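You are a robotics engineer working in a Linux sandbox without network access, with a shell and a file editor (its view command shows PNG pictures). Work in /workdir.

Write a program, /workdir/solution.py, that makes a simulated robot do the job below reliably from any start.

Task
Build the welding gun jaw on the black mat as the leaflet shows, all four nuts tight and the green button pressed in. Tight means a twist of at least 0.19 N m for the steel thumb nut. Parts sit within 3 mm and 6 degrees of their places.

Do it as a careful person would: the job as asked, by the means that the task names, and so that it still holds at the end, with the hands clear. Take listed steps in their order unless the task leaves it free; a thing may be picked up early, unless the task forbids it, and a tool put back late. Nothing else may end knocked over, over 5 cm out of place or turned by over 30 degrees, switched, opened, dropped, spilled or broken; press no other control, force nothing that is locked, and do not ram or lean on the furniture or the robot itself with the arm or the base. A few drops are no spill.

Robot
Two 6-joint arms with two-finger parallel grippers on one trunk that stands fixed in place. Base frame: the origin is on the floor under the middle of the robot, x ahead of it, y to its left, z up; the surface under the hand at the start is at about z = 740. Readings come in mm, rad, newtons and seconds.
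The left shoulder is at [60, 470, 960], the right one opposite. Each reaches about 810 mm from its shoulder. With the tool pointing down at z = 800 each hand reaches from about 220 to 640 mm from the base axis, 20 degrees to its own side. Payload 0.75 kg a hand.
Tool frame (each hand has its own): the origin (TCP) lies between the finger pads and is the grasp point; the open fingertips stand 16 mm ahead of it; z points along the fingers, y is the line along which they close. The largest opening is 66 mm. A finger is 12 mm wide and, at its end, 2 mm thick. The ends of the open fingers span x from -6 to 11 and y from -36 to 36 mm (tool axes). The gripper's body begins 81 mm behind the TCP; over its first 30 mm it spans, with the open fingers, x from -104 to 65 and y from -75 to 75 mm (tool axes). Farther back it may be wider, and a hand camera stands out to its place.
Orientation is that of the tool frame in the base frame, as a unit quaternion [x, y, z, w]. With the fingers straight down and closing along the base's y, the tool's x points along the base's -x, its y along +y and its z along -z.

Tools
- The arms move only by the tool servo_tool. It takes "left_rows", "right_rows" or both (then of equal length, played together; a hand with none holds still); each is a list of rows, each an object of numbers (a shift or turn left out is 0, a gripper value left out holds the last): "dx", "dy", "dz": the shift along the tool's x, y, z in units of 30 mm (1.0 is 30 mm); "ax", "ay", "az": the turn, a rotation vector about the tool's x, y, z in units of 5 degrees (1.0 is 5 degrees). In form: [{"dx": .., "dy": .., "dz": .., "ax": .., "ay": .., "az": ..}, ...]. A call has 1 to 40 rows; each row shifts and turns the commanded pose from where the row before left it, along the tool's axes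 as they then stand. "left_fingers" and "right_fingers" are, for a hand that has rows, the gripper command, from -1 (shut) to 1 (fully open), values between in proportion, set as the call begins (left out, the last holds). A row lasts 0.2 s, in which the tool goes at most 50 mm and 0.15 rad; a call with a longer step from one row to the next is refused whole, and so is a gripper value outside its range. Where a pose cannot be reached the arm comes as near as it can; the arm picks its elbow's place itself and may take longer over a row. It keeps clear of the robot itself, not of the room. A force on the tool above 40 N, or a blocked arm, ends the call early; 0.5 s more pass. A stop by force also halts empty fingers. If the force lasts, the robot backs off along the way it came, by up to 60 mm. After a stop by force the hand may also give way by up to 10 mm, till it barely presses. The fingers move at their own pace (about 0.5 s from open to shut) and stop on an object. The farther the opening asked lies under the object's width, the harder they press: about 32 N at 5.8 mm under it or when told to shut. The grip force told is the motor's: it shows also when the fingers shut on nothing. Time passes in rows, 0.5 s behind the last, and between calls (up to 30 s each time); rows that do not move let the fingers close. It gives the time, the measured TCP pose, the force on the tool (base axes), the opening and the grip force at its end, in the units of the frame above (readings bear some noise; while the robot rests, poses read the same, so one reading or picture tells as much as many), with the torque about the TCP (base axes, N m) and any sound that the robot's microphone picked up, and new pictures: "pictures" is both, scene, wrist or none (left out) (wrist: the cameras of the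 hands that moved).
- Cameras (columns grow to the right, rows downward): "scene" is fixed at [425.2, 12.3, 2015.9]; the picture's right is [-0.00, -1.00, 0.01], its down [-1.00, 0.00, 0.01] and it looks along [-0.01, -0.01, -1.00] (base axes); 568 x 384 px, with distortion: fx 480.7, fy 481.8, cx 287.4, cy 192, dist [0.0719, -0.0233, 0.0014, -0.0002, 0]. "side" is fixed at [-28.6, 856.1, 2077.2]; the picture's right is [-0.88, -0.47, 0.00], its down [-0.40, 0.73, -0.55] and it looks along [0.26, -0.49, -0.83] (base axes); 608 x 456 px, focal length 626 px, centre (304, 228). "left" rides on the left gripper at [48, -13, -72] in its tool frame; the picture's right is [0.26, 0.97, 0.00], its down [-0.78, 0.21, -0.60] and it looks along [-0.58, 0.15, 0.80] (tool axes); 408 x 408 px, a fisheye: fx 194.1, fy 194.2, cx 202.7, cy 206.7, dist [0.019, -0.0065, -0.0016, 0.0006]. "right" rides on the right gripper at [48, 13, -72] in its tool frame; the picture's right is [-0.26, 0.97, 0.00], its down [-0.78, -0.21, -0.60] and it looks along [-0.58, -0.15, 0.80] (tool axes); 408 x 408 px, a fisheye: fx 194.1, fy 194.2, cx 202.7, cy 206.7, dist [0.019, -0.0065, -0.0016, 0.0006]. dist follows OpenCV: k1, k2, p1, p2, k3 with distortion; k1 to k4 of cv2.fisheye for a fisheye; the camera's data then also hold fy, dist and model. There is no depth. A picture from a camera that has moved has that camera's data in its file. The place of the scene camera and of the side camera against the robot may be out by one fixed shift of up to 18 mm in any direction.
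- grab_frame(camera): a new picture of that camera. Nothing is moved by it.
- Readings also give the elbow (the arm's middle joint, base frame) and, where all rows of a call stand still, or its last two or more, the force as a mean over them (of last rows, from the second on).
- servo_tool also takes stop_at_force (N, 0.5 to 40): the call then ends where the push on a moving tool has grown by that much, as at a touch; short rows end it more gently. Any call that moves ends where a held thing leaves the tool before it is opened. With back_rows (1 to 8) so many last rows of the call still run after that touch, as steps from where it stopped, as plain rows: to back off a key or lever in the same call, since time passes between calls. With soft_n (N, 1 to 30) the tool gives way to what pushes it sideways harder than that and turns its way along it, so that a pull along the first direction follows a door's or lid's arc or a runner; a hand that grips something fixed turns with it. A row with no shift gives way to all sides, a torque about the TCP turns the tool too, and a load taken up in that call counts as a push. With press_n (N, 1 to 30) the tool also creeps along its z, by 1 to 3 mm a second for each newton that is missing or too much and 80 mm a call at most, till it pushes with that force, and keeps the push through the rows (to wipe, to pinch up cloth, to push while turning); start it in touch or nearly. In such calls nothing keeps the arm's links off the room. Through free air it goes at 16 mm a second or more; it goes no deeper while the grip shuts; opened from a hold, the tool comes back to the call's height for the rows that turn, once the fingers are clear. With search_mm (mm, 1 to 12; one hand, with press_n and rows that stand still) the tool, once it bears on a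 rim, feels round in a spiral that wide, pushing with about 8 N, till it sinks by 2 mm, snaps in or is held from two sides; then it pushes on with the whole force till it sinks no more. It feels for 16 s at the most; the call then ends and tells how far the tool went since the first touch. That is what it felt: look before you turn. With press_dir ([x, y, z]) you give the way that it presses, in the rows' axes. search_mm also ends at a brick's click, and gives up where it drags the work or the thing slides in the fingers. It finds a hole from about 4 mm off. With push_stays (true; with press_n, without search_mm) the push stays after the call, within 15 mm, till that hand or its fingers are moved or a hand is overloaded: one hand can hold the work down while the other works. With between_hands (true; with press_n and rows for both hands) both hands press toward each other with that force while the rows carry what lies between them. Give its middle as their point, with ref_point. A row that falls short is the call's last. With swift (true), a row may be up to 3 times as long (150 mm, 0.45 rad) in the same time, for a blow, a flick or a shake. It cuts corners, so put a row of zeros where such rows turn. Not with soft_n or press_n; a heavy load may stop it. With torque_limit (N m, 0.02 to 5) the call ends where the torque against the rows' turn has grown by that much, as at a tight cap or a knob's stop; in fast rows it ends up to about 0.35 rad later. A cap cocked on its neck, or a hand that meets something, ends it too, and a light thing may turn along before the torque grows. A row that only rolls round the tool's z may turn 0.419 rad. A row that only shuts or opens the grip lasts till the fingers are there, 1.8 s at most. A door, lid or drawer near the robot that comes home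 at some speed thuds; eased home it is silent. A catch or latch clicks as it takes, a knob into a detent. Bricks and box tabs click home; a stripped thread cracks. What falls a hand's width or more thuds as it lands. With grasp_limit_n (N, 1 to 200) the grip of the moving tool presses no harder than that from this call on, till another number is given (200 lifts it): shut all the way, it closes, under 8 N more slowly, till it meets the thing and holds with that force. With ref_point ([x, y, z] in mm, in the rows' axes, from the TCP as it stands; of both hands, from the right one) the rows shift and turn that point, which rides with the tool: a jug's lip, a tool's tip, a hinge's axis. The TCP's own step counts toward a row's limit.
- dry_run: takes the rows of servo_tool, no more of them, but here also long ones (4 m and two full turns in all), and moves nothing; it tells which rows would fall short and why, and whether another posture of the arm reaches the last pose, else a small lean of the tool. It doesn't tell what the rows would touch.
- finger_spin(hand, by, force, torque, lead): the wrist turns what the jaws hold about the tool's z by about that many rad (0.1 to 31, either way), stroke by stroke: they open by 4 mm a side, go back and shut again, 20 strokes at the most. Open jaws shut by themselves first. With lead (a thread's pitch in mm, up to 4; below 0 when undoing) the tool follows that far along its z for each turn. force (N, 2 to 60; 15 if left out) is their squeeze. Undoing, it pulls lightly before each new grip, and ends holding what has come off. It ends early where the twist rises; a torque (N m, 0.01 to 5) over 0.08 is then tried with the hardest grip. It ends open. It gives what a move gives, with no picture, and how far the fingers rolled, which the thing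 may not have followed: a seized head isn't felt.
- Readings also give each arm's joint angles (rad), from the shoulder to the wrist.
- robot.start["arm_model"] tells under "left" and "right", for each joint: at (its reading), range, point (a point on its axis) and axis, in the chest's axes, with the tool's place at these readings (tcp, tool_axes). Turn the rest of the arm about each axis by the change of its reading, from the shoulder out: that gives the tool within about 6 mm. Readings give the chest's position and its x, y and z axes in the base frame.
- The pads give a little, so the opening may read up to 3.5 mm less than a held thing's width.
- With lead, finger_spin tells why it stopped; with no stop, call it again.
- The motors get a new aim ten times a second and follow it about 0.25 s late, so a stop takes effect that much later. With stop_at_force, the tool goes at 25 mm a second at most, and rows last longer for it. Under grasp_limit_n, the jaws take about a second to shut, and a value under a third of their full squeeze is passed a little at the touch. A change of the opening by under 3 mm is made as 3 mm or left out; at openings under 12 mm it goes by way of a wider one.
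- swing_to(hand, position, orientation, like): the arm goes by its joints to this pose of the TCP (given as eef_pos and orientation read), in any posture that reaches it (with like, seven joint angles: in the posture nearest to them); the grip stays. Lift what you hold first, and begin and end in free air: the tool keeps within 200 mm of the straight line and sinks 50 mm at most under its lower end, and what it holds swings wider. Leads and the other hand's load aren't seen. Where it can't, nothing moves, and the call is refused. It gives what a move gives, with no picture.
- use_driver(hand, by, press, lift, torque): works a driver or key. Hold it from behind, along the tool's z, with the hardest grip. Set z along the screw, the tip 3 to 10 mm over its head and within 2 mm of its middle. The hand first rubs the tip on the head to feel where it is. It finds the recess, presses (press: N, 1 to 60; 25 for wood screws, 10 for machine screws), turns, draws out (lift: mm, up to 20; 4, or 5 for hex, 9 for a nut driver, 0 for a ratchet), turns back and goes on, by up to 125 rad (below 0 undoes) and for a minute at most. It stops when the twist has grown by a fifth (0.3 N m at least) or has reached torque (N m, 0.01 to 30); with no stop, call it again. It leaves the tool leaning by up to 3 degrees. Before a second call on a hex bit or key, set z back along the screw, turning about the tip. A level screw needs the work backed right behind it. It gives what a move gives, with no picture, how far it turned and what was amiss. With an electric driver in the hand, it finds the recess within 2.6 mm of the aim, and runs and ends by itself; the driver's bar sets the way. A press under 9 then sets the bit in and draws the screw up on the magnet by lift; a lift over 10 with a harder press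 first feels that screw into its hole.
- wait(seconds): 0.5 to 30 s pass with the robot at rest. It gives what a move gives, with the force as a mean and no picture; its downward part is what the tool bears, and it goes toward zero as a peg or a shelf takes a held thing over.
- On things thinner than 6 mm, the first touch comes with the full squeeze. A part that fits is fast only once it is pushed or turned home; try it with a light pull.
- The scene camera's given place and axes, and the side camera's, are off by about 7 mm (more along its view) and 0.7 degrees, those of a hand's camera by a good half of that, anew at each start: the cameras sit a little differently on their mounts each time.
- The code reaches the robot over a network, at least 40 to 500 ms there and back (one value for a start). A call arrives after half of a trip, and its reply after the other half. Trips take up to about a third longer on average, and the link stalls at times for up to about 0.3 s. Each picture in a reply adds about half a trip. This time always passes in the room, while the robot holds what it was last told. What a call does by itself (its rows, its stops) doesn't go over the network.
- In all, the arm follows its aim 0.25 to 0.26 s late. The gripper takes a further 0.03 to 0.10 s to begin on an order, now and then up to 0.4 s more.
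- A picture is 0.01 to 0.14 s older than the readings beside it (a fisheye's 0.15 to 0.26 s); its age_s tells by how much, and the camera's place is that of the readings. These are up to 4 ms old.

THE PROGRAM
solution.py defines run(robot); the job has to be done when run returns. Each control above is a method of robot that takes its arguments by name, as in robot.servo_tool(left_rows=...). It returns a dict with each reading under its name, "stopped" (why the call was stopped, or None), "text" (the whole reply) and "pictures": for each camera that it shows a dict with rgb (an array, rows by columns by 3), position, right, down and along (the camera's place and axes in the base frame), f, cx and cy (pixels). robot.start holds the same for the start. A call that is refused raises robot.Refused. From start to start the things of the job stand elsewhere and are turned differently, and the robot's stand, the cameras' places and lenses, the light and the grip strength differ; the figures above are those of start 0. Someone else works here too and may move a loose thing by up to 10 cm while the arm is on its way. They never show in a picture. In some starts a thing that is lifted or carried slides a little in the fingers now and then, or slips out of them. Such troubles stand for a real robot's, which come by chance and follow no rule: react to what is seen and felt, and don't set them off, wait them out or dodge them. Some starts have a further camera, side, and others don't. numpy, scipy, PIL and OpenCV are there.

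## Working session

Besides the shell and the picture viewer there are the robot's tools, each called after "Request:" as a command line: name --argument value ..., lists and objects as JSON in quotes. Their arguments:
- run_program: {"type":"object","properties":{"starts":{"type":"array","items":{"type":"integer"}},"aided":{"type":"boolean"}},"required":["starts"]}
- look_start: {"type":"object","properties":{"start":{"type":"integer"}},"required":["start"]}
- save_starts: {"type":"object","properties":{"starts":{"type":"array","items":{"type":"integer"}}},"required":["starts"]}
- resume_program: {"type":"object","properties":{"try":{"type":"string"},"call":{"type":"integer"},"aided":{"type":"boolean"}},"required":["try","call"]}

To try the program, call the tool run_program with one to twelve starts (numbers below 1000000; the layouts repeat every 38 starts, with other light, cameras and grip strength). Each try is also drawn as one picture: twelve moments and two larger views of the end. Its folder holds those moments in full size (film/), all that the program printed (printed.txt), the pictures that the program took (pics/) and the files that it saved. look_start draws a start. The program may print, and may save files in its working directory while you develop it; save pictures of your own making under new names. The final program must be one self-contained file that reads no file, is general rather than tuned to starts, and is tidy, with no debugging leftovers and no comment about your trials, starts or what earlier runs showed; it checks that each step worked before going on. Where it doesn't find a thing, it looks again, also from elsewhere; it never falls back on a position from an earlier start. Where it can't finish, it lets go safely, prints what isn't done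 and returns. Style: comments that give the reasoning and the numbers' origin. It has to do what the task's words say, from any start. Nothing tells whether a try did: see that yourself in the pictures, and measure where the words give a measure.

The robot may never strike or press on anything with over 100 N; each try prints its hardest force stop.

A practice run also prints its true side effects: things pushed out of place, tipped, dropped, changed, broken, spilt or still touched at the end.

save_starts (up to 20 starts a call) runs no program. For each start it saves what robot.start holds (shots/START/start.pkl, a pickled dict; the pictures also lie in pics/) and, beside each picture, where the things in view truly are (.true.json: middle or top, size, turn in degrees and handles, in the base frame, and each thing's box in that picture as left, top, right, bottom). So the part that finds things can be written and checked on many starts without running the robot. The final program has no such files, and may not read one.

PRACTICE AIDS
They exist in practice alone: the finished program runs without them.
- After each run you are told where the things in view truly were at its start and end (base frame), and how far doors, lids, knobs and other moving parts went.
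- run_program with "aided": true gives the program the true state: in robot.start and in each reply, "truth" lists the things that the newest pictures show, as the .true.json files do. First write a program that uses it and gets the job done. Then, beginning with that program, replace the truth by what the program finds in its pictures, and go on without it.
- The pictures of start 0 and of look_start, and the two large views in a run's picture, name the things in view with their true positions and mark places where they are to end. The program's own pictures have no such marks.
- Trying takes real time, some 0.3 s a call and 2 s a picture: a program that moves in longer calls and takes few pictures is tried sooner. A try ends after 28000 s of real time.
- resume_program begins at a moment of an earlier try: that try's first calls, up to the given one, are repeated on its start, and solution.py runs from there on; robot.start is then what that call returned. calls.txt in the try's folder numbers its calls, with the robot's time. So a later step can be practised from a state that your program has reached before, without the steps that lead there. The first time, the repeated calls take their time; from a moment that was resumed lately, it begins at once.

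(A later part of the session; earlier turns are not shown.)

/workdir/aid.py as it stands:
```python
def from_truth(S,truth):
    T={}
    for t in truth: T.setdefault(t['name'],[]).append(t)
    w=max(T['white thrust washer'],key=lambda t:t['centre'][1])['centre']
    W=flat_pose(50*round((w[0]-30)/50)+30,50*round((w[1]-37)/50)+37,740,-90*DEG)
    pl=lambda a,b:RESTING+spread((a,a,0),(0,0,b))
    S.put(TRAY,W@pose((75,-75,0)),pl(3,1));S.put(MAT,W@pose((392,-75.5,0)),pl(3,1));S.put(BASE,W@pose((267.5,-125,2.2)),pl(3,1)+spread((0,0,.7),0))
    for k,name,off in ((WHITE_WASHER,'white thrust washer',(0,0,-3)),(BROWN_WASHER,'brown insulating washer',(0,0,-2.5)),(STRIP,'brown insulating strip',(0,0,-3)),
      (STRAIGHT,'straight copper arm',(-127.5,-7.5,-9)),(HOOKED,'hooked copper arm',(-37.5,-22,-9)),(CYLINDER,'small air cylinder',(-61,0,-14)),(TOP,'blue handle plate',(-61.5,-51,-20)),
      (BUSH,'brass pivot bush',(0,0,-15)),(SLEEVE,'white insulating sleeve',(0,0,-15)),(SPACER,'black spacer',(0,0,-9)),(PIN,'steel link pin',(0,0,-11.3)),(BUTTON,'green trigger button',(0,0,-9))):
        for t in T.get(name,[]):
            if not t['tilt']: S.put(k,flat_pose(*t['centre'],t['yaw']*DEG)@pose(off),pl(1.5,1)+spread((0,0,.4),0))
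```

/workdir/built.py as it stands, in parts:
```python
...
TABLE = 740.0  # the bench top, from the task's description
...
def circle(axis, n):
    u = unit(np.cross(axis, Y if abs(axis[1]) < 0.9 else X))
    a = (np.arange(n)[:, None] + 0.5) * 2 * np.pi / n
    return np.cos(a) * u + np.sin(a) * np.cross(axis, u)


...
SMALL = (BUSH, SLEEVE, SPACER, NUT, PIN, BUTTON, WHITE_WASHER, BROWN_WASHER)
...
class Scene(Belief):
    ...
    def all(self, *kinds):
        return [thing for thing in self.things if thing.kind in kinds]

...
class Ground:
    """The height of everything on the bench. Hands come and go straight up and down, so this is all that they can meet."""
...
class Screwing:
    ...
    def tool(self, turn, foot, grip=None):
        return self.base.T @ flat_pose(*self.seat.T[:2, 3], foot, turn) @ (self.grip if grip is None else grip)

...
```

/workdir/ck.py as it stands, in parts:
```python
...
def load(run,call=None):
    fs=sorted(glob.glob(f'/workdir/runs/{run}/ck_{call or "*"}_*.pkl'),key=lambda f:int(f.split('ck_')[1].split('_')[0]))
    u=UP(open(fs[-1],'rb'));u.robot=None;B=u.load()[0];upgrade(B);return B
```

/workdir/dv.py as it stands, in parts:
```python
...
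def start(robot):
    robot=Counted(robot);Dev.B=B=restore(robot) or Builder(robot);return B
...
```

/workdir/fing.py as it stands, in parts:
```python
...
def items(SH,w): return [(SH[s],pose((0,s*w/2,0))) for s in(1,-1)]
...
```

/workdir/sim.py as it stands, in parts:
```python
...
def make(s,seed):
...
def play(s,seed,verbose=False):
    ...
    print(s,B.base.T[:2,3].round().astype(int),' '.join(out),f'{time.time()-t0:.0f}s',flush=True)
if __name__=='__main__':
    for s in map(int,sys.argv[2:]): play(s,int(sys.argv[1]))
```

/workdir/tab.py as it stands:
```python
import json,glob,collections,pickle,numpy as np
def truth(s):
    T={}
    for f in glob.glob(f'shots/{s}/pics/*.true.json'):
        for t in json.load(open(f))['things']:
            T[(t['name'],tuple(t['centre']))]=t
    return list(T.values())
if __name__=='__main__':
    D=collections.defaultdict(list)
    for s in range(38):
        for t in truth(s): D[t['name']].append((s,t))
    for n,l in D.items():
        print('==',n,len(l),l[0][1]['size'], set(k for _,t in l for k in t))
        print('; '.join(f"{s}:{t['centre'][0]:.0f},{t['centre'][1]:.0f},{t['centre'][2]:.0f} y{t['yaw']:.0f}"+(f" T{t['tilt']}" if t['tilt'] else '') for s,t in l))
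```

```bash
cd /workdir && cat dv.py x4.py ck.py ed.py mk.py
```

```text
# dev harness: logs, overlays, checkpoints for resume
import pickle,time,os,re,sys,traceback,glob,copyreg
np.set_printoptions(precision=2,suppress=True,linewidth=170)
KINDS={k.name:k for k in list(globals().values()) if isinstance(k,Kind)}
class Dev:
    calls=0;n=0;B=None;log=None;t=0;t0=time.time();limit=3600
def say(*a):
    if Dev.log is None: Dev.log=open('log.txt','w')
    print(f'[{Dev.calls} {Dev.t:.0f}s]',*a,file=Dev.log,flush=True)
def extra(r): return ' | '.join(l for l in r['text'].split('\n') if not re.match(r'(left|right|chest|time)[_ :]',l))
def d6(v): return np.r_[v[:3],v[3:]/DEG]
class Abort(Exception): pass
class Counted:
    def __init__(s,r): s.r=r;s.start=r.start;s.Refused=r.Refused
    def __getattr__(s,n):
        def f(**k):
            if Dev.t>Dev.limit or Dev.t>1500+110*sum(x.done for x in Dev.B.seats) if Dev.B else 0: raise Abort('time')
            if n!='dry_run': Dev.calls+=1
            r=getattr(s.r,n)(**k);Dev.t=r.get('time',Dev.t)
            if extra(r) and not re.match('stops so far: [0-9]+$',extra(r)) or r.get('stopped'): say('   REPLY',n,r.get('stopped'),extra(r)[:400])
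            return r
        return f
class PK(pickle.Pickler):
    def persistent_id(s,o):
        if isinstance(o,Kind) and o.name in KINDS: return('k',o.name)
        if isinstance(o,Shape):
            for k in KINDS.values():
                if k.shape is o: return('s',k.name)
        if isinstance(o,Counted): return('r',0)
        if isinstance(o,type) and globals().get(o.__name__) is o and o.__module__==Kind.__module__: return('c',o.__name__)
        if o is Tool.Errors: return('e',0)
class UP(pickle.Unpickler):
    def persistent_load(s,p):
        return {'k':lambda:KINDS[p[1]],'s':lambda:KINDS[p[1]].shape,'r':lambda:s.robot,'c':lambda:globals()[p[1]],'e':lambda:Tool.Errors}[p[0]]()
def checkpoint(B,tag=''):
    for a in B.arms: a.reply={k:v for k,v in a.reply.items() if k!='pictures'}
    B.scene.answers=None
    PK(open(f'ck_{Dev.calls}_{Dev.t:.1f}.pkl','wb')).dump((B,Dev.calls,[[round(x,3) for x in B.last['%s_joint angles'%h]] for h in('left','right')] if hasattr(B,'last') else None));tag and say('CHECKPOINT',tag)
def restore(robot):
    t=robot.start['time']
    if t<1: return None
    fs=sorted(glob.glob(f'/workdir/runs/*/ck_*_{t:.1f}.pkl'),key=os.path.getmtime)
    if not fs:
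        fs=sorted(glob.glob(f'/workdir/runs/*/ck_*.pkl'),key=lambda f:abs(float(f[:-4].split('_')[-1])-t))[:6]
    best=None
    for f in fs:
        u=UP(open(f,'rb'));u.robot=robot;B,c,_=u.load();e=sum(abs(a.angles(robot.start)-a.q).sum() for a in B.arms)
        if best is None or e<=best[0]: best=(e,B,c,f)
    e,B,Dev.calls,f=best;say('restored',f,e)
    upgrade(B)
    for a in B.arms: a.read(robot.start)
    return B
def overlay(S,v,tag=''):
    im=cv2.resize(v.rgb,None,fx=2,fy=2,interpolation=cv2.INTER_CUBIC)
    for _,t,L in S.sightings(v,S.things,least=1):
        for p in v.pixels(L['points'])[::2]: cv2.circle(im,tuple(np.round(((p+.5)*2-.5)*4).astype(int)),3,(0,255,0) if t is v.arm.held else (255,0,255),-1,cv2.LINE_AA,2)
    cv2.imwrite(f'o{Dev.n:03d}.jpg',im[...,::-1],[cv2.IMWRITE_JPEG_QUALITY,80]);Dev.n+=1
def spy(cls,name,after=None,before=None):
    f=getattr(cls,name)
    def g(self,*a,**k):
        if before: before(self,*a,**k)
        t=time.process_time();r=f(self,*a,**k)
        if after: after(self,r,time.process_time()-t,*a,**k)
        return r
    setattr(cls,name,g)
def _look(s,v,dt,arm,unsure=None):
    m=v.steadied;say(f'   o{Dev.n} {arm.side[0]}',m and f'{m.share():.2f} s{m.surprise():.1f} n{len(m.sightings)}',f'F{arm.force} w{arm.width:.1f} z{arm.T[2,3]:.0f}',f'cpu{dt:.1f}');overlay(s.scene,v)
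spy(Hands,'look',_look)
spy(Finder,'identify',lambda s,r,dt,*a,**k:setattr(s,'answers',r))
spy(Hands,'track',lambda s,r,dt,t,*a,**k:(r<.7) and say(f'   track {t.kind.name} {r:.2f}'))
def _plan(s,r,dt,goals,between=(),grips=None,arms=None,grace=0):
    if not r: return say(f'  plan NONE cpu{dt:.1f}')
    f=lambda e:f"tilt {np.arccos(-e['tool'][2,2])/DEG:.0f} q6 {r['arm'].tool.solve(e['tool'])[5]/DEG:.0f} open {e['opening']:.0f} rise {e['rise']:.1f} {[b.kind.name for b in e['blockers']] or ''}" if e else ''
    say(f"  plan {r['arm'].side} g{grace} cost {r['cost']:.2f} {f(r['start'])} -> {'GOAL' if r['stop'] in goals else 'spot'} {r['stop'].T[:3,3].round()} {f(r['end'])} cpu{dt:.1f}")
spy(Planner,'plan',_plan)
spy(Finder,'confirm',lambda s,r,dt,t:say('  confirm',t.kind.name,r,t.middle.round(),[(k.name.split()[1],round(float(m)),round(float(sh),2),round(np.arccos(T[2,2])/DEG)) for m,sh,k,T in s.answers],f'cpu{dt:.1f}'))
spy(Hands,'take_hold',lambda s,r,dt,a,t:say(f'  hold w{a.width:.1f} mid',apply(t.local,t.shape.middle)))
def _follow(s,r,dt,path,*a,**k):
    if len(path) and s.aim is not None: Dev.moves.append(dict(side=s.side,path=np.array(path),q=s.q,cmd=s.tool.solve(s.aim),lean=s.lean.copy(),f=s.force,free=k.get('free',True),held=s.held and s.held.kind.name,call=Dev.calls,learned=s.learned+s.droop))
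Dev.moves=[]
spy(Arm,'follow',_follow)
spy(Hands,'search',lambda s,r,dt,*a:say('  found',[t.middle.round() for t in s.scene.all(a[0])]),lambda s,k,near=None:say('  SEARCH',k.name,near))
def _take(s,v,dt,arm,pic):
    if Dev.survey is not None: Dev.survey.append((arm.side,dict({k:x for k,x in arm.reply.items() if k!='truth'},pictures={arm.side:pic})))
Dev.survey=None
spy(Scene,'take',_take)
def _surveyed(B,r,dt):
    pickle.dump(dict(start={k:v for k,v in B.arms[0].robot.start.items()},log=Dev.survey),open('survey.pkl','wb'));Dev.survey=None
spy(Builder,'survey',_surveyed,lambda B:setattr(Dev,'survey',[]))
def _cf(s,t):
    Dev.cf+=1
    if Dev.cf<12: s.answers=None;PK(open(f'cf_{Dev.calls}.pkl','wb')).dump((s,t))
Dev.cf=0
spy(Finder,'confirm',None,_cf)
def start(robot):
    robot=Counted(robot);Dev.B=B=restore(robot) or Builder(robot);return B
def run(robot):
    try: main(robot)
    except Exception: say(traceback.format_exc());print(traceback.format_exc()[-200:]);Dev.B and checkpoint(Dev.B,'fail')
    pickle.dump(Dev.moves,open('moves.pkl','wb'))
def truths(B,arm=None,names=None):
    out=[]
    for a in [B.busy or B.arms[0]]:
        for t in a.reply.get('truth') or []:
            if isinstance(t,dict) and norm((np.array(t['centre'])-B.base.middle)[:2])<170 and t not in out: out.append(t)
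    for t in out:
        if names is None or names in t['name']: say('    TRUE',t['name'],apply(inverse(B.base.T),t['centre']).round(1),'yaw',t['yaw'],'tilt',t['tilt'],'foot/top',np.array(t['foot_top_z'])-742.3)

def upgrade(B):
    B.__dict__.setdefault('misses',{});[(a.__dict__.setdefault('tried',[]),a.__dict__.setdefault('source',None)) for a in B.arms]
    for a in B.arms: a.tool.__dict__.setdefault('payload',0.);a.__dict__.setdefault('held_width',a.width);a.__dict__.setdefault('calibrated',True)
    B.scene.__dict__.setdefault('vacant',[]);[t.__dict__.setdefault('doubtful',False) for t in B.scene.things];B.__dict__.setdefault('lost',[]);B.__dict__.setdefault('found_at',flat_pose(125,50,2.6,np.pi));B.__dict__.setdefault('upset',False)
    for old,new in zip(B.seats,leaflet_steps()):
        keep=dict(thing=old.thing,done=getattr(old,'done',old.thing is not None),place=getattr(old,'place',old.T),twist=getattr(old,'twist',0));old.__dict__.clear();old.__dict__.update(new.__dict__);old.__dict__.update(keep)
    B.seats[7].on=B.seats[6];B.seats[8].on=B.seats[5]
def _check(s,r,dt,seat):
    t=seat.thing;say('  RESULT',apply(t.local,t.shape.middle)-apply(seat.place,t.shape.middle),'z',t.local[2,3].round(1),'tilt',(np.arccos(min(1,abs(t.local[2,2])))/DEG).round(1),'base',s.base.T[:2,3],round(heading(s.base.T)/DEG,1))
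    truths(s,names=seat.kind.name.split()[-1] if seat.kind not in(STRAIGHT,HOOKED) else seat.kind.name.split()[0])
spy(Builder,'check',_check)
def _tr(self,*a): say('  TROUBLE',*a);Exception.__init__(self,*a)
Trouble.__init__=_tr
def _work(s,seat):
    if Dev.seat is not seat or seat.thing and seat.home: checkpoint(s);say('SEAT',s.seats.index(seat),seat.kind.name,f'wall {time.time()-Dev.t0:.0f} cpu {time.process_time():.0f}')
    Dev.seat=seat
Dev.seat=None
spy(Builder,'work_at',None,_work)
spy(Builder,'slide',lambda s,r,dt,h,g,w:say('  slide',r,d6(gap(s.base.T,s.scene.one(MAT).T@g))),lambda s,h,g,w:(checkpoint(s),say('SLIDE',d6(gap(s.base.T,s.scene.one(MAT).T@g)))))
spy(Builder,'workplace',lambda s,r,dt:say('  workplace',r is not None and d6(gap(s.base.T,r)),f'cpu{dt:.1f}'))
spy(Builder,'survey',lambda B,r,dt:say([(t.kind.name.split()[-1],t.middle.round().astype(int).tolist()) for t in B.scene.things],'LACK',[k.name for k in B.scene.lacking(MOVABLE)]))
spy(Fitting,'look',lambda s,r,dt,*a:say(f'     gate {s.gate} h {s.height:.1f} miss',d6(s.miss)[[0,1,3,4,5]]))
spy(Fitting,'wobble',None,lambda s,h:say('     wobble'))
def allnuts(B,arm):
    out={}
    for t in arm.reply.get('truth') or []:
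        if 'nut' in t['name'] and t['centre'][2]>780:
            p=apply(inverse(B.base.T),t['centre']);out[min(STUDS,key=lambda k:norm(p[:2]-STUDS[k]))]=(int(t['yaw']),int(t['foot_top_z'][0]))
        if 'handle' in t['name']: out['top']=(int(t['yaw']),t['tilt'],t['foot_top_z'])
    return dict(sorted(out.items())) or ''
spy(Screwing,'longest_stroke',lambda s,r,dt:say('  stroke',r[0].side,'lean',round(np.arcsin(r[1][0,2])/DEG),'arc',round((r[2][0]-r[2][-1])/DEG),f'cpu{dt:.1f}'))
spy(Screwing,'take_up',lambda s,r,dt,t,w:say(f'   foot {s.foot-s.seat.home:.1f} miss',gap(s.tool(t,s.foot),s.arm.T)[:3].round(1),'base',s.base.T[:2,3].round(1),round(heading(s.base.T)/DEG,1)))
_tw=Screwing.twists
def _twists(s,turns,steps):
    out=[]
    try:
        for t in _tw(s,turns,steps): out.append(round(float(t),2));yield t
    finally: say(f'   made {(turns[0]-s.turn)/DEG:.0f} M{out} F{s.arm.force} w{s.arm.width}')
Screwing.twists=_twists
spy(Builder,'find_work',lambda s,r,dt:say('  WORK at',s.base.T[:2,3].round(1),round(heading(s.base.T)/DEG,1),f'cpu{dt:.1f}'))
spy(Hands,'bring',lambda s,r,dt,a,st:r or say('  BRING failed'))
spy(Screwing,'tighten',lambda s,r,dt:say(f'  TIGHT {r:.2f} foot {s.foot-s.seat.home:.1f}'))
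spy(Screwing,'look',lambda s,r,dt:allnuts(s.builder,s.arm) and say('    TRUE',allnuts(s.builder,s.arm)))
def main(robot):
    B=start(robot);t=time.process_time()
    try: B.build()
    except Trouble as e: B.upset=True;say('GAVE UP',e);print('gave up',e);checkpoint(B,'fail')
    B.lost=[];B.leave();say('DONE',B.undone(),'cpu',time.process_time()-t);print('end',round(Dev.t),B.undone()[:3],[round(s.twist,2) for s in B.seats[15:19]])
"""from ck import * ; B=load('013_start20',call) : offline access to a checkpoint with the present sources"""
import glob,os
os.environ.setdefault('OPENBLAS_NUM_THREADS','1')
exec(compile(''.join(open(f).read() for f in sorted(glob.glob('/workdir/src/*.py')))+open('/workdir/dv.py').read(),'all','exec'))
import sys as _s;Dev.log=_s.stdout
import vis
def load(run,call=None):
    fs=sorted(glob.glob(f'/workdir/runs/{run}/ck_{call or "*"}_*.pkl'),key=lambda f:int(f.split('ck_')[1].split('_')[0]))
    u=UP(open(fs[-1],'rb'));u.robot=None;B=u.load()[0];upgrade(B);return B
def sub(p,a,b,n=1):
    p=p if '/' in p or p.endswith('.py') else __import__('glob').glob(f'/workdir/src/{p}_*.py')[0]
    s=open(p).read();assert s.count(a)>=1,(p,a);assert n==0 or s.count(a)==1,('many',p,a);open(p,'w').write(s.replace(a,b))
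def between(p,a,b,new):
    p=p if '/' in p or p.endswith('.py') else __import__('glob').glob(f'/workdir/src/{p}_*.py')[0]
    s=open(p).read();i=s.index(a);j=s.index(b,i) if b else len(s);open(p,'w').write(s[:i]+new+s[j:])
"""python3 mk.py exp_file  -> solution.py = src/* + exp_file"""
import glob,sys,runpy
src=''.join(open(f).read() for f in sorted(glob.glob('/workdir/src/*.py')))
for f in sys.argv[1:]: src+='\n\n'+open(f).read()
open('/workdir/solution.py','w').write(src)
runpy.run_path('/workdir/solution.py')['run'];print('built')
```

```bash
cd /workdir && cat src/g_finder.py | sed -n 250,540p
```

```text
        super().__init__()
        self.bench = None  # the corners of the bench top
        self.unknown = []  # places where something shows that is none of the known things
        self.vacant = []  # places where a close look has found no part

    def settle(self, views):
        """Steadies the views that show known things, the most telling ones first."""
        sure = [thing for thing in self.things if thing.sure]
        amount = lambda view: sum(len(lines["points"]) for *_, lines in self.sightings(view, [t for t in sure if t not in view.used], 330))
        for count, view in sorted(((amount(view), view) for view in views), key=lambda pair: -pair[0]):
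            if count > 30:
                self.steady(view)

    def start_over(self):
        """Fits all pictures anew to all that has been found, since early fits to few lines can have gone astray."""
        self.P[:] = 0
        for member in self.members:
            self.P[member.slot, member.slot] = member.prior
        for arm in {view.arm for view in self.views}:
            present = arm.q
            arm.tool.errors.values[:] = 0
            arm.tool.absorb(-arm.tool.rest)
            for view in self.views:
                if view.arm is arm:
                    arm.tool.moved_to(view.q)
                    view.frame.reset(np.eye(4), np.zeros((6, 6)), arm.camera)
                    view.frame.hang_on(None)
                    view.used = set()
            arm.tool.moved_to(present)
        self.settle(self.views)

    def facing(self, thing, views, most=6):
        """The views that show most of a thing."""
        seen = [(sum(1 / norm(lines["points"] - view.eye) ** 2), view) for v in views for view, _, lines in self.sightings(v, [thing])]
        return [view for _, view in sorted(seen, key=lambda pair: -pair[0])[:most]]

    def find_base(self, views):
        """The first things to be found, in pictures whose poses are still several degrees off."""
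        rough, tried = RESTING + spread((10, 10, 0.5), (0, 0, 3)), []
        for _, T in Relief(views).search(BASE, np.eye(3), 2, self.random, [], "black")[:4]:
            plate = self.put(BASE, T, rough)
            shares = [(self.fit([view], [plate]).share(), view) for view in self.facing(plate, views, 4)]
            self.forget(plate)
            if shares:
                tried.append((np.mean([share for share, _ in shares]), T, max(shares, key=lambda pair: pair[0])[1]))
        share, T, view = max(tried, key=lambda entry: entry[0], default=(0, None, None))
        if share > 0.55:
            plate = self.put(BASE, T, rough)
            plate.prior = RESTING + spread((3.5, 3.5, 0.5), (0, 0, 2))
            self.steady(view)
            self.settle(self.facing(plate, [other for other in views if other.arm is view.arm], 4))
        return share > 0.55

    def overlap(self, kind, T, leave_out=()):
        """The share of a thing that would lie inside known things."""
        skin = kind.shape.skin[::1 + len(kind.shape.skin) // 300]
        points = apply(T, skin[:, :3] - 1.5 * skin[:, 3:])
        inside = np.zeros(len(points), bool)
        for thing in self.things:
            if thing not in leave_out and norm(thing.middle - apply(T, kind.shape.middle)) < thing.shape.radius + kind.shape.radius:
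                inside |= thing.shape.sunk(apply(inverse(thing.T), points), 1)
        return inside.mean()

    def find_leaflet(self, relief):
        """The leaflet stands about a hand's width behind the mat, where the wood ends along a line of its width."""
        seen = relief.layer("seen", 0)
        wood = 2 * relief.layer("wood", 0) - seen / (seen + 0.1)  # 1 on wood, -1 off it, 0 where no picture shows
        probes = np.add.outer(np.arange(-245, 246, 10), 1j * np.array([-12, -4, 4, 12])).ravel()
        signs = np.where((abs(probes.real) < 210) & (probes.imag > 0), -1, 1)
        behind = apply(self.one(BASE).T, (105, 225, 0))[:2]
        best = np.r_[behind, heading(self.one(BASE).T)][None]
        for width in (1, 0.2, 0.05):
            poses = best[np.arange(9000) % len(best)] + self.random.uniform(-width, width, (9000, 3)) * (70, 190, 0.4)
            cells = ((poses[:, :2] - relief.CORNER) @ (1, 1j) + np.exp(1j * poses[:, 2]) * probes[:, None]).T / Sheet.CELL
            scores = cv2.remap(wood, cells.imag.astype(np.float32), cells.real.astype(np.float32), cv2.INTER_LINEAR) @ signs
            best = poses[np.argsort(0.03 * norm(poses[:, :2] - behind) - scores)[:10]]
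        self.put(LEAFLET, flat_pose(*best[0, :2], TABLE, best[0, 2]), RESTING).sure = False

    def find_large(self, kind, relief, views):
        """Looks for one more thing of a large kind."""
        guesses = [(merit, T) for R in kind.rests for level in ((0, 12) if kind is STRIP else (0,))
                   for merit, T in relief.search(kind, R, level, self.random, self.things, "wood" if kind is MAT else None)]
        if kind is RACK:  # its strips hide most of it, but tell where it may be
            guesses += [(0.5, flat_pose(*apply(strip.T, (0, y, 0))[:2], TABLE, heading(strip.T)))
                        for strip in self.all(STRIP) for y in (-29, 29) if strip.middle[2] > TABLE + 12]
        vacant = lambda T: kind is MAT or self.overlap(kind, T) < 0.12 and all(
            norm((twin.middle - apply(T, kind.shape.middle))[:2]) > 20 for twin in self.all(kind))
        guesses = sorted((guess for guess in guesses if vacant(guess[1])), key=lambda guess: -guess[0])
        level = RESTING + spread((3.5, 3.5, 0), (0, 0, 2))
        tried = []
        for merit, T in guesses[:6]:
            if merit > max(0.05, 0.7 * guesses[0][0]):
                # First as lying level; only if that fits badly as leaning on something.
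                for handicap, covariance in ((0, level), (0.06, self.LOOSE), (0.08, 9 * self.LOOSE))[:3 if kind in MOVABLE else 1]:
                    thing = self.put(kind, T, about_middle(kind, T, covariance))
                    match = self.fit(self.facing(thing, views, 4), [thing])
                    self.forget(thing)
                    found = nudged(T, match.steps.reshape(-1, 6).mean(0)) if match and handicap else T
                    if match and vacant(found):
                        tried.append((match.share() + 0.6 * merit - handicap, match.share(), found, self.LOOSE if handicap else level))
                    if not match or match.share() > 0.75:
                        break
        _, share, T, covariance = max(tried, key=lambda entry: entry[0], default=(0, 0, None, None))
        if share < (0.3 if kind is RACK else 0.5):  # the rack is only kept clear of
            return None
        thing = self.put(kind, T, about_middle(kind, T, covariance))
        match = self.fit(self.facing(thing, views, 6), [thing])
        match.keep()
        thing.sure = kind is not RACK
        return thing

    def find_furniture(self):
        """Finds the large things in the first round of pictures, each find steadying the pictures for the next."""
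        if not self.find_base(self.views):
            return False
        for kinds in ((MAT,), (TRAY, STRAIGHT, HOOKED), (TOP, STRIP, STRIP, CYLINDER), (TRAY, STRAIGHT, HOOKED, TOP, STRIP, CYLINDER, RACK)):
            if RACK in kinds:
                self.start_over()
            else:
                self.settle([view for view in self.views if TOP in kinds or view.arm.side == "left"])
            steadied = {view.arm for view in self.views if view.used}
            views = [view for view in self.views if view.arm in steadied]
            relief = Relief(views)
            for kind in kinds:
                if self.lacking([kind]):
                    self.find_large(kind, relief, views)
        if self.lacking([MAT]):  # it lies under the plate, also where it doesn't show well
            self.put(MAT, self.one(BASE).T @ pose((124.5, 49.5, -2.2)), RESTING).sure = False
        self.find_leaflet(relief)
        self.bench = relief.bench()
        return True

    def supports(self, place, radius=9):
        """The heights above the bench of what a small thing at this place could stand on, or in."""
        around = np.vstack([place * (1, 1, 0), place * (1, 1, 0) + radius * circle(Z, 6)])
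        heights = np.arange(62, -1, -0.5)
        column = (around[:, None] + (TABLE + heights[:, None]) * Z).reshape(-1, 3)
        solid = np.zeros(len(column), bool)
        levels = set()
        for thing in self.things:
            if thing.kind not in (LEAFLET, *SMALL) and norm((thing.middle - place)[:2]) < thing.shape.radius + radius:
                solid |= thing.shape.depth(apply(inverse(thing.T), column)) < 0
                for x, y, z0, z1, _ in thing.shape.bores:
                    if norm((apply(thing.T, (x, y, z1)) - place)[:2]) < radius:
                        levels |= {thing.T[2, 3] - TABLE + z for z in (z0, z0 + 5)}
        solid[len(heights) - 1::len(heights)] = True
        levels |= set(heights[solid.reshape(len(around), -1).argmax(1)])
        levels = sorted(levels)
        return [level for k, level in enumerate(levels) if k == 0 or level - levels[k - 1] > 1.4]

    def oddities(self, relief, things):
        """Places (x, y, z) where all pictures show something that is not known, the clearest first."""
        for sheet in relief.sheets:
            sheet.mark_odd(things, self.bench)
        levels, layers = (8, 16, 26, 36), []
        for level in levels:
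            seen = relief.gather([sheet.weight * (1 - sheet.blind) for sheet in relief.sheets], level)
            odd = relief.gather([sheet.weight * (1 - sheet.blind) * cv2.GaussianBlur(sheet.odd, (0, 0), 2) for sheet in relief.sheets], level)
            layers.append(odd / (seen + 0.35))
        best, level = np.max(layers, 0), np.argmax(layers, 0)
        inner = cv2.fillConvexPoly(np.zeros(relief.SIZE, np.uint8), relief.cells(self.bench), 1)
        best *= cv2.erode(inner, np.ones((5, 5)))
        cells = np.argwhere((best >= cv2.dilate(best, np.ones((13, 13)))) & (best > 0.22))
        cells = cells[np.argsort(-best[tuple(cells.T)])[:40]]
        return [(best[tuple(cell)], np.r_[relief.places(cell), TABLE + levels[level[tuple(cell)]]]) for cell in cells]

    def guesses(self, glances, place, kinds, leaning):
        """(merit, kind, T) for each way in which a thing of these kinds could be at a place, best first.

        Those of the kinds in leaning may also lean on an edge or in a hole.
        """
        levels, found = self.supports(place), []
        for kind in kinds:
            steps = np.arange(-6, 7) * 1.5 if kind is not WHITE_WASHER else np.arange(-14, 15) * 2.0
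            grid = np.array(list(itertools.product(steps, steps, np.array(levels) - levels[0])))
            if sum(np.maximum(glance.paint(kind.shape.paint[0])[36:-36, 36:-36], 0).sum() for glance in glances) < 6 * len(glances):
                continue
            leans = (32, 60, 120, 148)[:4 - 2 * kind.two_faced] if kind in leaning and len(levels) > 1 else ()
            for R in kind.rests + [rot(Y * lean * DEG) for lean in leans]:
                yaws = [0] if abs(R[2, 2]) > 0.99 else np.arange(0, 180 if kind.two_faced else 360, 30) * DEG
                best = []
                for yaw in yaws:
                    T = kind.resting(rot(Z * yaw) @ R, *place[:2], TABLE + levels[0])
                    merits = sum(glance.merits(kind, T, grid) for glance in glances)
                    best.append((merits.max(), kind, shifted(T, grid[merits.argmax()])))
                found.append(max(best, key=lambda guess: guess[0]))
        return sorted(found, key=lambda guess: -guess[0])

    def identify(self, sheets, place, kinds, leaning=(NUT,)):
        """What is at a place: (merit per picture, share of its lines seen, kind, T) for the likeliest answers."""
        others = [(t.shape, t.T) for t in self.things if t.kind is not MAT]
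        top = max((TABLE + level + 4 for level in self.supports(place) if level < 30), default=0)
        around = np.r_[place[:2], max(place[2], top)] + 8 * np.vstack([circle(Z, 4), Z])
        sheets = [(sheet.view.sees(around, others).mean() ** 2 / norm(place - sheet.eye), sheet) for sheet in sheets]
        sheets = [sheet for worth, sheet in sorted(sheets, key=lambda pair: -pair[0])[:4] if worth > 1 / 450]
        if not sheets:
            return []
        glances, answers = [Glance(sheet, place) for sheet in sheets], []
        guesses = self.guesses(glances, place, kinds, leaning)
        for merit, kind, T in guesses[:5]:
            if merit > 0.5 * max(guesses[0][0], 0):
                upright = abs(T[2, 2]) > 0.99
                thing = self.put(kind, T, about_middle(kind, T, spread((1.2, 1.2, 1.5), (2, 2, 0) if upright else 9)))
                match = self.fit([sheet.view for sheet in sheets], [thing], least=3)
                self.forget(thing)
                if match:
                    T = nudged(T, match.steps.reshape(-1, 6).mean(0))
                    merit = sum(glance.merits(kind, T, np.zeros((1, 3)), others)[0] for glance in glances)
                    answers.append((merit / len(glances), match.share(), kind, T))
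        return sorted(answers, key=lambda answer: -answer[0])

    def confirm(self, thing):
        """Decides afresh, from the present close pictures, whether a small part is at its place and how it lies.

        If another kind of part is there instead, that one is added.
        """
        others = [other for other in self.things if other is not thing]
        sheets = [Sheet(view) for view in self.views]
        for sheet in sheets:
            sheet.mark_odd(others, self.bench)
        self.things.remove(thing)
        answers = self.identify(sheets, thing.middle, SMALL, SMALL)
        # From this near, a true part shows about 0.8 of its lines, and a chance likeness under 0.5.
        # A hole in bare metal looks like a pin's head, and one part too many has to be very plain.
        least = lambda kind: 40 if not self.lacking([kind]) else 25 if kind in (PIN, NUT) else 12
        expected = lambda merit, kind: kind is thing.kind and not thing.doubtful and merit > 25
        answers = [(merit, kind, T) for merit, share, kind, T in answers if merit > least(kind) and self.has_room(kind, T)
                   and share > (0.4 if expected(merit, kind) else 0.5 if merit > 45 else 0.6)]
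        self.things.append(thing)
        if not answers:
            return False
        _, kind, T = next((answer for answer in answers if answer[1] is thing.kind and answer[0] > 0.75 * answers[0][0]), answers[0])
        found = thing if kind is thing.kind else self.put(kind, T, RESTING)
        # The bench's height is known better than a picture tells that of a part on it.
        above = apply(T, kind.shape.cloud)[:, 2].min() - TABLE
        on_bench = abs(above) < 2.5 and self.supports(apply(T, kind.shape.middle)) == [0]
        T = shifted(T, -above * on_bench * Z)
        found.reset(T, about_middle(kind, T, spread((1, 1, 0.3 if on_bench else 1), (1, 1, 0) if abs(T[2, 2]) > 0.99 else 4)))
        if found is not thing:
            self.things.remove(thing)
        if match := self.fit(self.views, [found], least=3):
            match.keep()
        if found is not thing:
            self.things.append(thing)
        found.doubtful = False
        return found is thing

    def has_room(self, kind, T):
        """Whether a small part could be at T among the known things."""
        middle = apply(T, kind.shape.middle)
        return self.overlap(kind, T) < 0.3 and all(norm(thing.middle - middle) > 11 for thing in self.all(*SMALL) if not thing.built)

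    def lacking(self, kinds):
        return [kind for kind in kinds for _ in range(kind.count - len(self.all(kind)))]

    def find_small(self, relief):
        """Adds the small parts that are lacking and show in a relief."""
        odd = self.oddities(relief, self.things)
        lacking = set(self.lacking(SMALL))
        tries = [(place, lacking) for _, place in odd]
        # Washers hardly stand out of the tray, but its stands are made for them.
        tries += [(apply(tray.T, (x, y, 29)), lacking & {WHITE_WASHER, BROWN_WASHER}) for tray in self.all(TRAY) for x, y, _ in TRAY_STANDS]
        answers = [(*answer, k) for k, (place, kinds) in enumerate(tries) for answer in self.identify(relief.sheets, place, kinds)]
        explained = set()
        for merit, share, kind, T, k in sorted(answers, key=lambda answer: -answer[0]):
            doubtful = merit < 25 or share < 0.65
            ruled_out = doubtful and any(norm(place - apply(T, kind.shape.middle)) < 14 for place in self.vacant)
            if merit > 4 and share > 0.3 and self.lacking([kind]) and k not in explained and not ruled_out and self.has_room(kind, T):
                thing = self.put(kind, T, about_middle(kind, T, spread(1, (1.5, 1.5, 0) if abs(T[2, 2]) > 0.99 else 5)))
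                thing.sure, thing.doubtful = False, doubtful
                explained.add(k)
        self.unknown = self.unexplained([place for _, place in odd] + self.unknown)

    def unexplained(self, places):
        """Those of places that no small part, close look or earlier one of them accounts for."""
        accounted = [(thing.middle, thing.shape.radius + 4) for thing in self.all(*SMALL) if not thing.doubtful] + [(place, 14) for place in self.vacant]
        left = []
        for place in places:
            if all(norm((place - other)[:2]) > radius for other, radius in accounted):
                left.append(place)
                accounted.append((place, 14))
        return left


def about_middle(kind, T, covariance):
    """The covariance of a pose whose turns are about the thing's middle, not its origin."""
    M = carry(-T[:3, :3] @ kind.shape.middle)
    return M @ covariance @ M.T
```

```bash
cd /workdir && (python3 t33.py 2 7 11 13 16 > o1.txt 2>&1 &  python3 t33.py 2 21 24 31 5 > o2.txt 2>&1; wait); cat o1.txt o2.txt
```

```text
7 WHY handle plate [ 720. -282.  759.] tilt 0 yaw 143 base [450. 175.]
  start finite by arm [ 0 17] of 300
     1 [(-17.9, 45, [696, -264, 759]), (-17.6, 52, [696, -264, 758]), (-17.0, 45, [697, -263, 758])]
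  goal finite by arm [180   0] of 300
     0 [(-21.1, 0, [511, 99, 803]), (-21.1, 0, [511, 99, 803]), (-20.9, 7, [519, 100, 803])]
11 WHY handle plate [ 627. -266.  758.] tilt 0 yaw 171 base [455. 200.]
  start finite by arm [  0 138] of 300
     1 [(-19.8, 7, [627, -248, 761]), (-19.8, 7, [627, -248, 761]), (-19.8, 7, [661, -273, 761])]
  goal finite by arm [192   0] of 300
     0 [(-21.1, 0, [499, 113, 803]), (-21.1, 0, [499, 113, 803]), (-21.0, 7, [508, 112, 803])]
13 WHY handle plate [ 590. -259.  759.] tilt 0 yaw -41 base [454. 214.]
  start finite by arm [  0 170] of 300
     1 [(-21.6, 0, [565, -235, 762]), (-21.6, 0, [565, -235, 762]), (-21.6, 0, [593, -246, 762])]
  goal finite by arm [208   0] of 300
     0 [(-21.1, 0, [498, 127, 803]), (-21.1, 0, [498, 127, 803]), (-20.9, 8, [506, 126, 803])]
16 WHY air cylinder [584. -80. 754.] tilt 0 yaw 94 base [405. 211.]
  start finite by arm [0 0] of 1800
     best slack -19.0 [ -53.   84.   11.   33.  128. -137.]
     best slack -4.5 [ 23.  68.  44.  49.  62. -93.]
  goal finite by arm [325   0] of 1800
     0 [(-12.5, 0, [490, 172, 764]), (-12.1, 0, [473, 157, 797]), (-12.1, 0, [473, 157, 797])]
21 WHY link pin [373. -17. 747.] tilt 0 yaw 0 base [455. 123.]
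  start finite by arm [85 85] of 240
     0 [(4.4, 0, [361, -16, 754]), (4.4, 0, [361, -16, 754]), (4.4, 0, [361, -12, 754])]
     1 [(4.4, 0, [361, -16, 754]), (4.4, 0, [361, -12, 754]), (4.4, 0, [363, -10, 754])]
24 WHY thumb nut [308. 288. 752.] tilt 179 yaw -180 base [428. -55.]
  start finite by arm [85  0] of 240
     0 [(9.6, 1, [317, 303, 748]), (9.7, 1, [317, 273, 748]), (9.7, 1, [317, 273, 748])]
31 WHY hooked arm [373. 187. 748.] tilt 0 yaw -89 base [490. -75.]
  start finite by arm [233   0] of 233
     0 [(-6.8, 0, [330, 195, 748]), (-6.8, 0, [330, 195, 748]), (-6.2, 7, [330, 204, 747])]
  goal finite by arm [  0 118] of 233
     1 [(-10.2, 45, [492, -224, 762]), (-9.9, 37, [526, -225, 768]), (-9.4, 30, [526, -225, 767])]
5 WHY air cylinder [ 314. -238.  753.] tilt 90 yaw -179 base [406. 123.]
  start finite by arm [  0 437] of 1800
     1 [(-11.3, 0, [319, -220, 752]), (-11.3, 0, [319, -220, 752]), (-11.3, 0, [327, -220, 752])]
  goal finite by arm [215  13] of 1800
     0 [(-12.5, 0, [492, 80, 764]), (-11.9, 8, [493, 73, 763]), (-11.9, 8, [493, 81, 763])]
     1 [(13.0, 45, [464, 8, 792]), (13.9, 45, [464, 9, 791]), (19.6, 45, [464, 8, 785])]
```

```bash
cd /workdir && cat > t46.py <<'E'
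from sim import *
def draw(B,name=''):
    G=Ground(B.scene.things);h=np.clip((G.heights-TABLE)*4,0,200).astype(np.uint8);im=np.dstack([h+40*(h>0)]*3)
    im[(G.heights>TABLE+.5)&(G.heights<TABLE+3)]=(70,40,40)
    P=lambda p:tuple(int(v) for v in (np.array(p[:2])-Ground.CORNER)[::-1])
    cv2.polylines(im,[np.array([P(p) for p in B.scene.bench])],True,(0,255,255),2)
    for a in B.arms:
        for r in (560,700): cv2.circle(im,P(a.tool.shoulder),r,(0,160,0),1)
    for t in B.scene.all(*SMALL): cv2.circle(im,P(t.middle),14,(0,0,255),1)
    for p in B.scene.unknown: cv2.circle(im,P(p),12,(255,0,255),1)
    im=np.ascontiguousarray(im[:760,200:1350][::-1,::-1]);cv2.putText(im,name,(10,40),0,1.3,(255,255,255),2)
    return cv2.resize(im,None,fx=.55,fy=.55,interpolation=cv2.INTER_AREA)
if __name__=='__main__':
    ims=[]
    for s in map(int,sys.argv[2:]):
        r=play(s,int(sys.argv[1]),True)
        ims.append(draw(r[0] if r else make(s,int(sys.argv[1]))[0],str(s)))
    ims+=[0*ims[0]]*(len(ims)%2)
    cv2.imwrite('v/a.png',np.vstack([np.hstack(ims[k:k+2]) for k in range(0,len(ims),2)]))
E
python3 t46.py 2 7 11 13 16 31 5
```

```text
Traceback (most recent call last):
  File "/workdir/t46.py", line 17, in <module>
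    ims.append(draw(r[0] if r else make(s,int(sys.argv[1]))[0],str(s)))
               ~~~~^^^^^^^^^^^^^^^^^^^^^^^^^^^^^^^^^^^^^^^^^^^^^^^^^^^
  File "/workdir/t46.py", line 6, in draw
    cv2.polylines(im,[np.array([P(p) for p in B.scene.bench])],True,(0,255,255),2)
    ~~~~~~~~~~~~~^^^^^^^^^^^^^^^^^^^^^^^^^^^^^^^^^^^^^^^^^^^^^^^^^^^^^^^^^^^^^^^^^
cv2.error: OpenCV(4.12.0) :-1: error: (-5:Bad argument) in function 'polylines'
> Overload resolution failed:
>  - Layout of the output array img is incompatible with cv::Mat
>  - Expected Ptr<cv::UMat> for argument 'img'
```

```bash
cd /workdir && sed -i 's/im=np.dstack(\[h+40\*(h>0)\]\*3)/im=np.ascontiguousarray(np.dstack([h+40*(h>0)]*3).astype(np.uint8))/' t46.py && python3 t46.py 2 7 11 13 16 31 5
```

```text
(no output)
```

View /workdir/v/a.png

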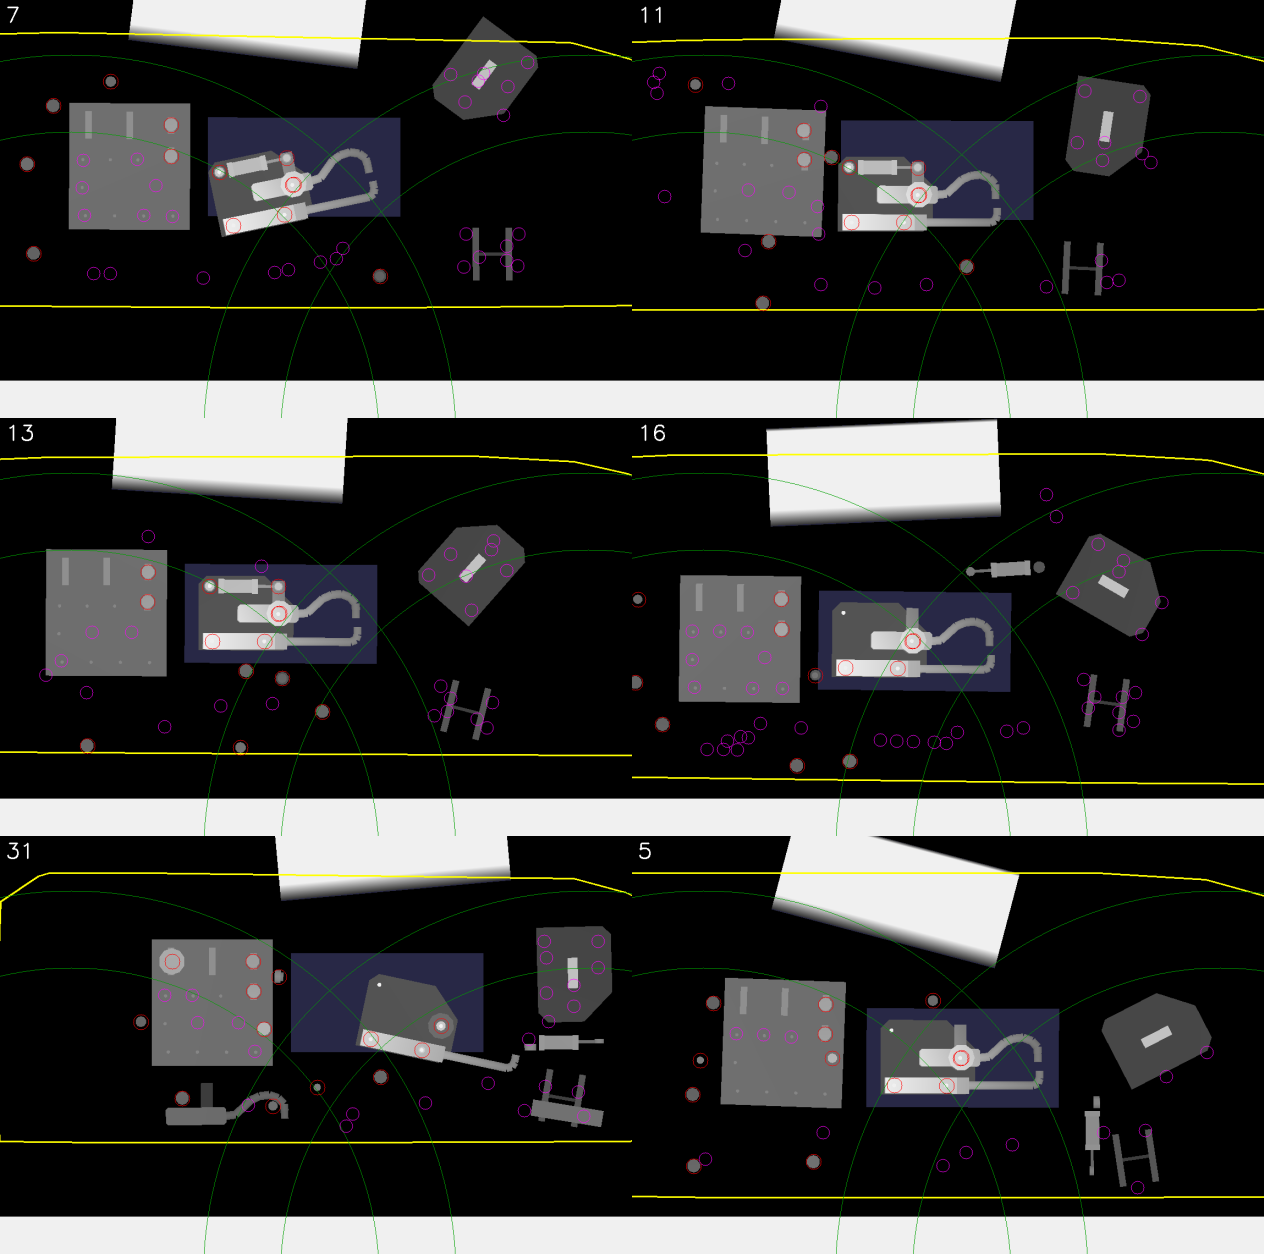

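```bash
cd /workdir && cat > t47.py <<'E'
import tab
for s in range(38):
    T=tab.truth(s)
    o=[(t['name'].split()[-2:],[round(v) for v in t['centre']],t['yaw'],t['tilt']) for t in T if t['tilt']]
    if o: print(s,o)
E
python3 t47.py; head -20 src/a_geometry.py; python3 - <<'E'
import pickle,numpy as np
s=pickle.load(open('/workdir/shots/0/start.pkl','rb'))
m=s['arm_model']['right']
print({k:(v if k!='joints' else [np.degrees(j['range']).round(1) for j in v]) for k,v in m.items()} if isinstance(m,dict) else m)
E
grep -n "def turn_onto" -A8 src/a_geometry.py; grep -n "class Thing" -A40 src/*.py | head -70
```

```text
0 [(['pivot', 'bush'], [394, 166, 749], 56.0, 90)]
2 [(['insulating', 'sleeve'], [488, 135, 746], 0.0, 90), (['trigger', 'button'], [563, 82, 749], 14.0, 58)]
5 [(['insulating', 'strip'], [223, -327, 744], 16.0, 3), (['insulating', 'sleeve'], [267, 387, 756], 122.0, 27), (['pivot', 'bush'], [516, 193, 749], 0.0, 90), (['air', 'cylinder'], [314, -239, 754], -179.0, 90)]
7 [(['link', 'pin'], [489, 229, 747], 173.0, 68)]
12 [(['pivot', 'bush'], [394, 541, 749], 91.0, 90)]
13 [(['insulating', 'sleeve'], [490, 284, 748], -178.0, 84)]
14 [(['pivot', 'bush'], [476, 237, 756], 149.0, 47)]
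16 [(['trigger', 'button'], [390, 273, 752], -32.0, 155)]
17 [(['insulating', 'sleeve'], [297, 317, 746], -43.0, 90)]
19 [(['insulating', 'sleeve'], [507, 280, 746], 69.0, 90), (['pivot', 'bush'], [384, 265, 749], -149.0, 90), (['black', 'spacer'], [438, 188, 749], 89.0, 90)]
21 [(['insulating', 'sleeve'], [406, 189, 746], 59.0, 90)]
22 [(['pivot', 'bush'], [337, 172, 749], -91.0, 90)]
24 [(['black', 'spacer'], [341, 41, 749], -83.0, 90)]
25 [(['pivot', 'bush'], [484, 228, 751], 179.0, 82)]
27 [(['insulating', 'sleeve'], [312, 296, 746], 175.0, 90), (['pivot', 'bush'], [285, 323, 749], -50.0, 90)]
28 [(['insulating', 'sleeve'], [333, 192, 746], 46.0, 90)]
32 [(['pivot', 'bush'], [499, 184, 750], 154.0, 84)]
33 [(['insulating', 'sleeve'], [252, 286, 763], 107.0, 69)]
36 [(['insulating', 'sleeve'], [233, 150, 746], 130.0, 90)]
37 [(['black', 'spacer'], [370, 552, 749], -134.0, 90)]
import itertools

import cv2
import numpy as np
from scipy.spatial import ConvexHull

# ----------------------------------------------------------------------------------------------
# Rigid motions. Lengths are mm, angles rad, poses 4 x 4 matrices.
# ----------------------------------------------------------------------------------------------
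X, Y, Z = np.eye(3)
DEG = np.pi / 180
TABLE = 740.0  # the bench top, from the task's description


def norm(v):
    return np.linalg.norm(v, axis=-1)


def unit(v):
    v = np.asarray(v, float)
{'at': [0.74473, 0.2817, 0.0, 1.45595, -0.00017, 1.41564, 0.74194], 'range': [[-3.05433, 3.05433], [-1.81514, 1.22173], [0.0, 0.0], [0.03491, 3.10669], [-3.05433, 3.05433], [-1.8326, 2.19911], [-3.05433, 3.05433]], 'point': [[60.0, -470.0, -48.0], [60.0, -470.0, 0.0], [60.0, -470.0, 0.0], [163.4, -374.7, 271.6], [308.4, -241.0, 238.4], [380.9, -174.2, 221.8], [380.0, -175.0, 117.1]], 'axis': [[0.0, 0.0, 1.0], [-0.6777, 0.7353, 0.0], [0.0, 0.0, 0.0], [-0.6777, 0.7353, 0.0], [0.7251, 0.6683, -0.1661], [-0.6778, 0.7353, -0.0002], [-0.0084, -0.008, -0.9999]], 'slides': [False, False, False, False, False, False, False], 'tcp': [379.3, -175.8, 22.1], 'tool_axes': [[-1.0, -0.0019, 0.0076], [-0.002, 1.0, -0.008], [-0.0076, -0.008, -0.9999]]}
44:def turn_onto(a, b):
45-    """The least rotation that takes direction a onto b."""
46-    axis = np.cross(a, b)
47-    if norm(axis) < 1e-9:
48-        axis = np.cross(a, X if abs(unit(a)[0]) < 0.9 else Y)
49-    return rot(unit(axis) * angle_between(a, b))
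50-
51-
52-def pose(p=(0, 0, 0), R=None):
src/d_belief.py:66:class Thing(Frame):
src/d_belief.py-67-    def __init__(self, belief, kind, T, covariance, parent=None):
src/d_belief.py-68-        super().__init__(belief, T, covariance, parent)
src/d_belief.py-69-        self.kind, self.shape = kind, kind.shape
src/d_belief.py-70-        self.sure = True  # its pose is good enough to steady a picture by
src/d_belief.py-71-        self.doubtful = False  # it may be a chance likeness
src/d_belief.py-72-        self.built = False
src/d_belief.py-73-
src/d_belief.py-74-    @property
src/d_belief.py-75-    def middle(self):
src/d_belief.py-76-        return apply(self.T, self.shape.middle)
src/d_belief.py-77-
src/d_belief.py-78-    @property
src/d_belief.py-79-    def cloud(self):
src/d_belief.py-80-        return apply(self.T, self.shape.cloud)
src/d_belief.py-81-
src/d_belief.py-82-    def wobble(self, mm, degrees):
src/d_belief.py-83-        """A covariance for this thing; a turned part's spin about its own axis never shows, so it gets none."""
src/d_belief.py-84-        keep = np.eye(6)
src/d_belief.py-85-        if self.kind.profile:
src/d_belief.py-86-            keep[3:, 3:] -= np.outer(self.local[:3, 2], self.local[:3, 2])
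src/d_belief.py-87-        return keep @ spread(mm, degrees) @ keep
src/d_belief.py-88-
src/d_belief.py-89-
src/d_belief.py-90-class Belief:
src/d_belief.py-91-    def __init__(self):
src/d_belief.py-92-        self.P = np.zeros((0, 0))
src/d_belief.py-93-        self.members = []
src/d_belief.py-94-        self.random = np.random.default_rng(0)
src/d_belief.py-95-
src/d_belief.py-96-    def add(self, member, covariance):
src/d_belief.py-97-        n = len(self.P)
src/d_belief.py-98-        member.slot, member.prior = slice(n, n + len(covariance)), covariance
src/d_belief.py-99-        self.P = np.pad(self.P, (0, len(covariance)))
src/d_belief.py-100-        self.P[member.slot, member.slot] = covariance
src/d_belief.py-101-        self.members.append(member)
src/d_belief.py-102-
src/d_belief.py-103-    def remove(self, member):
src/d_belief.py-104-        self.members.remove(member)
src/d_belief.py-105-        keep = np.delete(np.arange(len(self.P)), member.slot)
src/d_belief.py-106-        self.P, n = self.P[np.ix_(keep, keep)], 0
```

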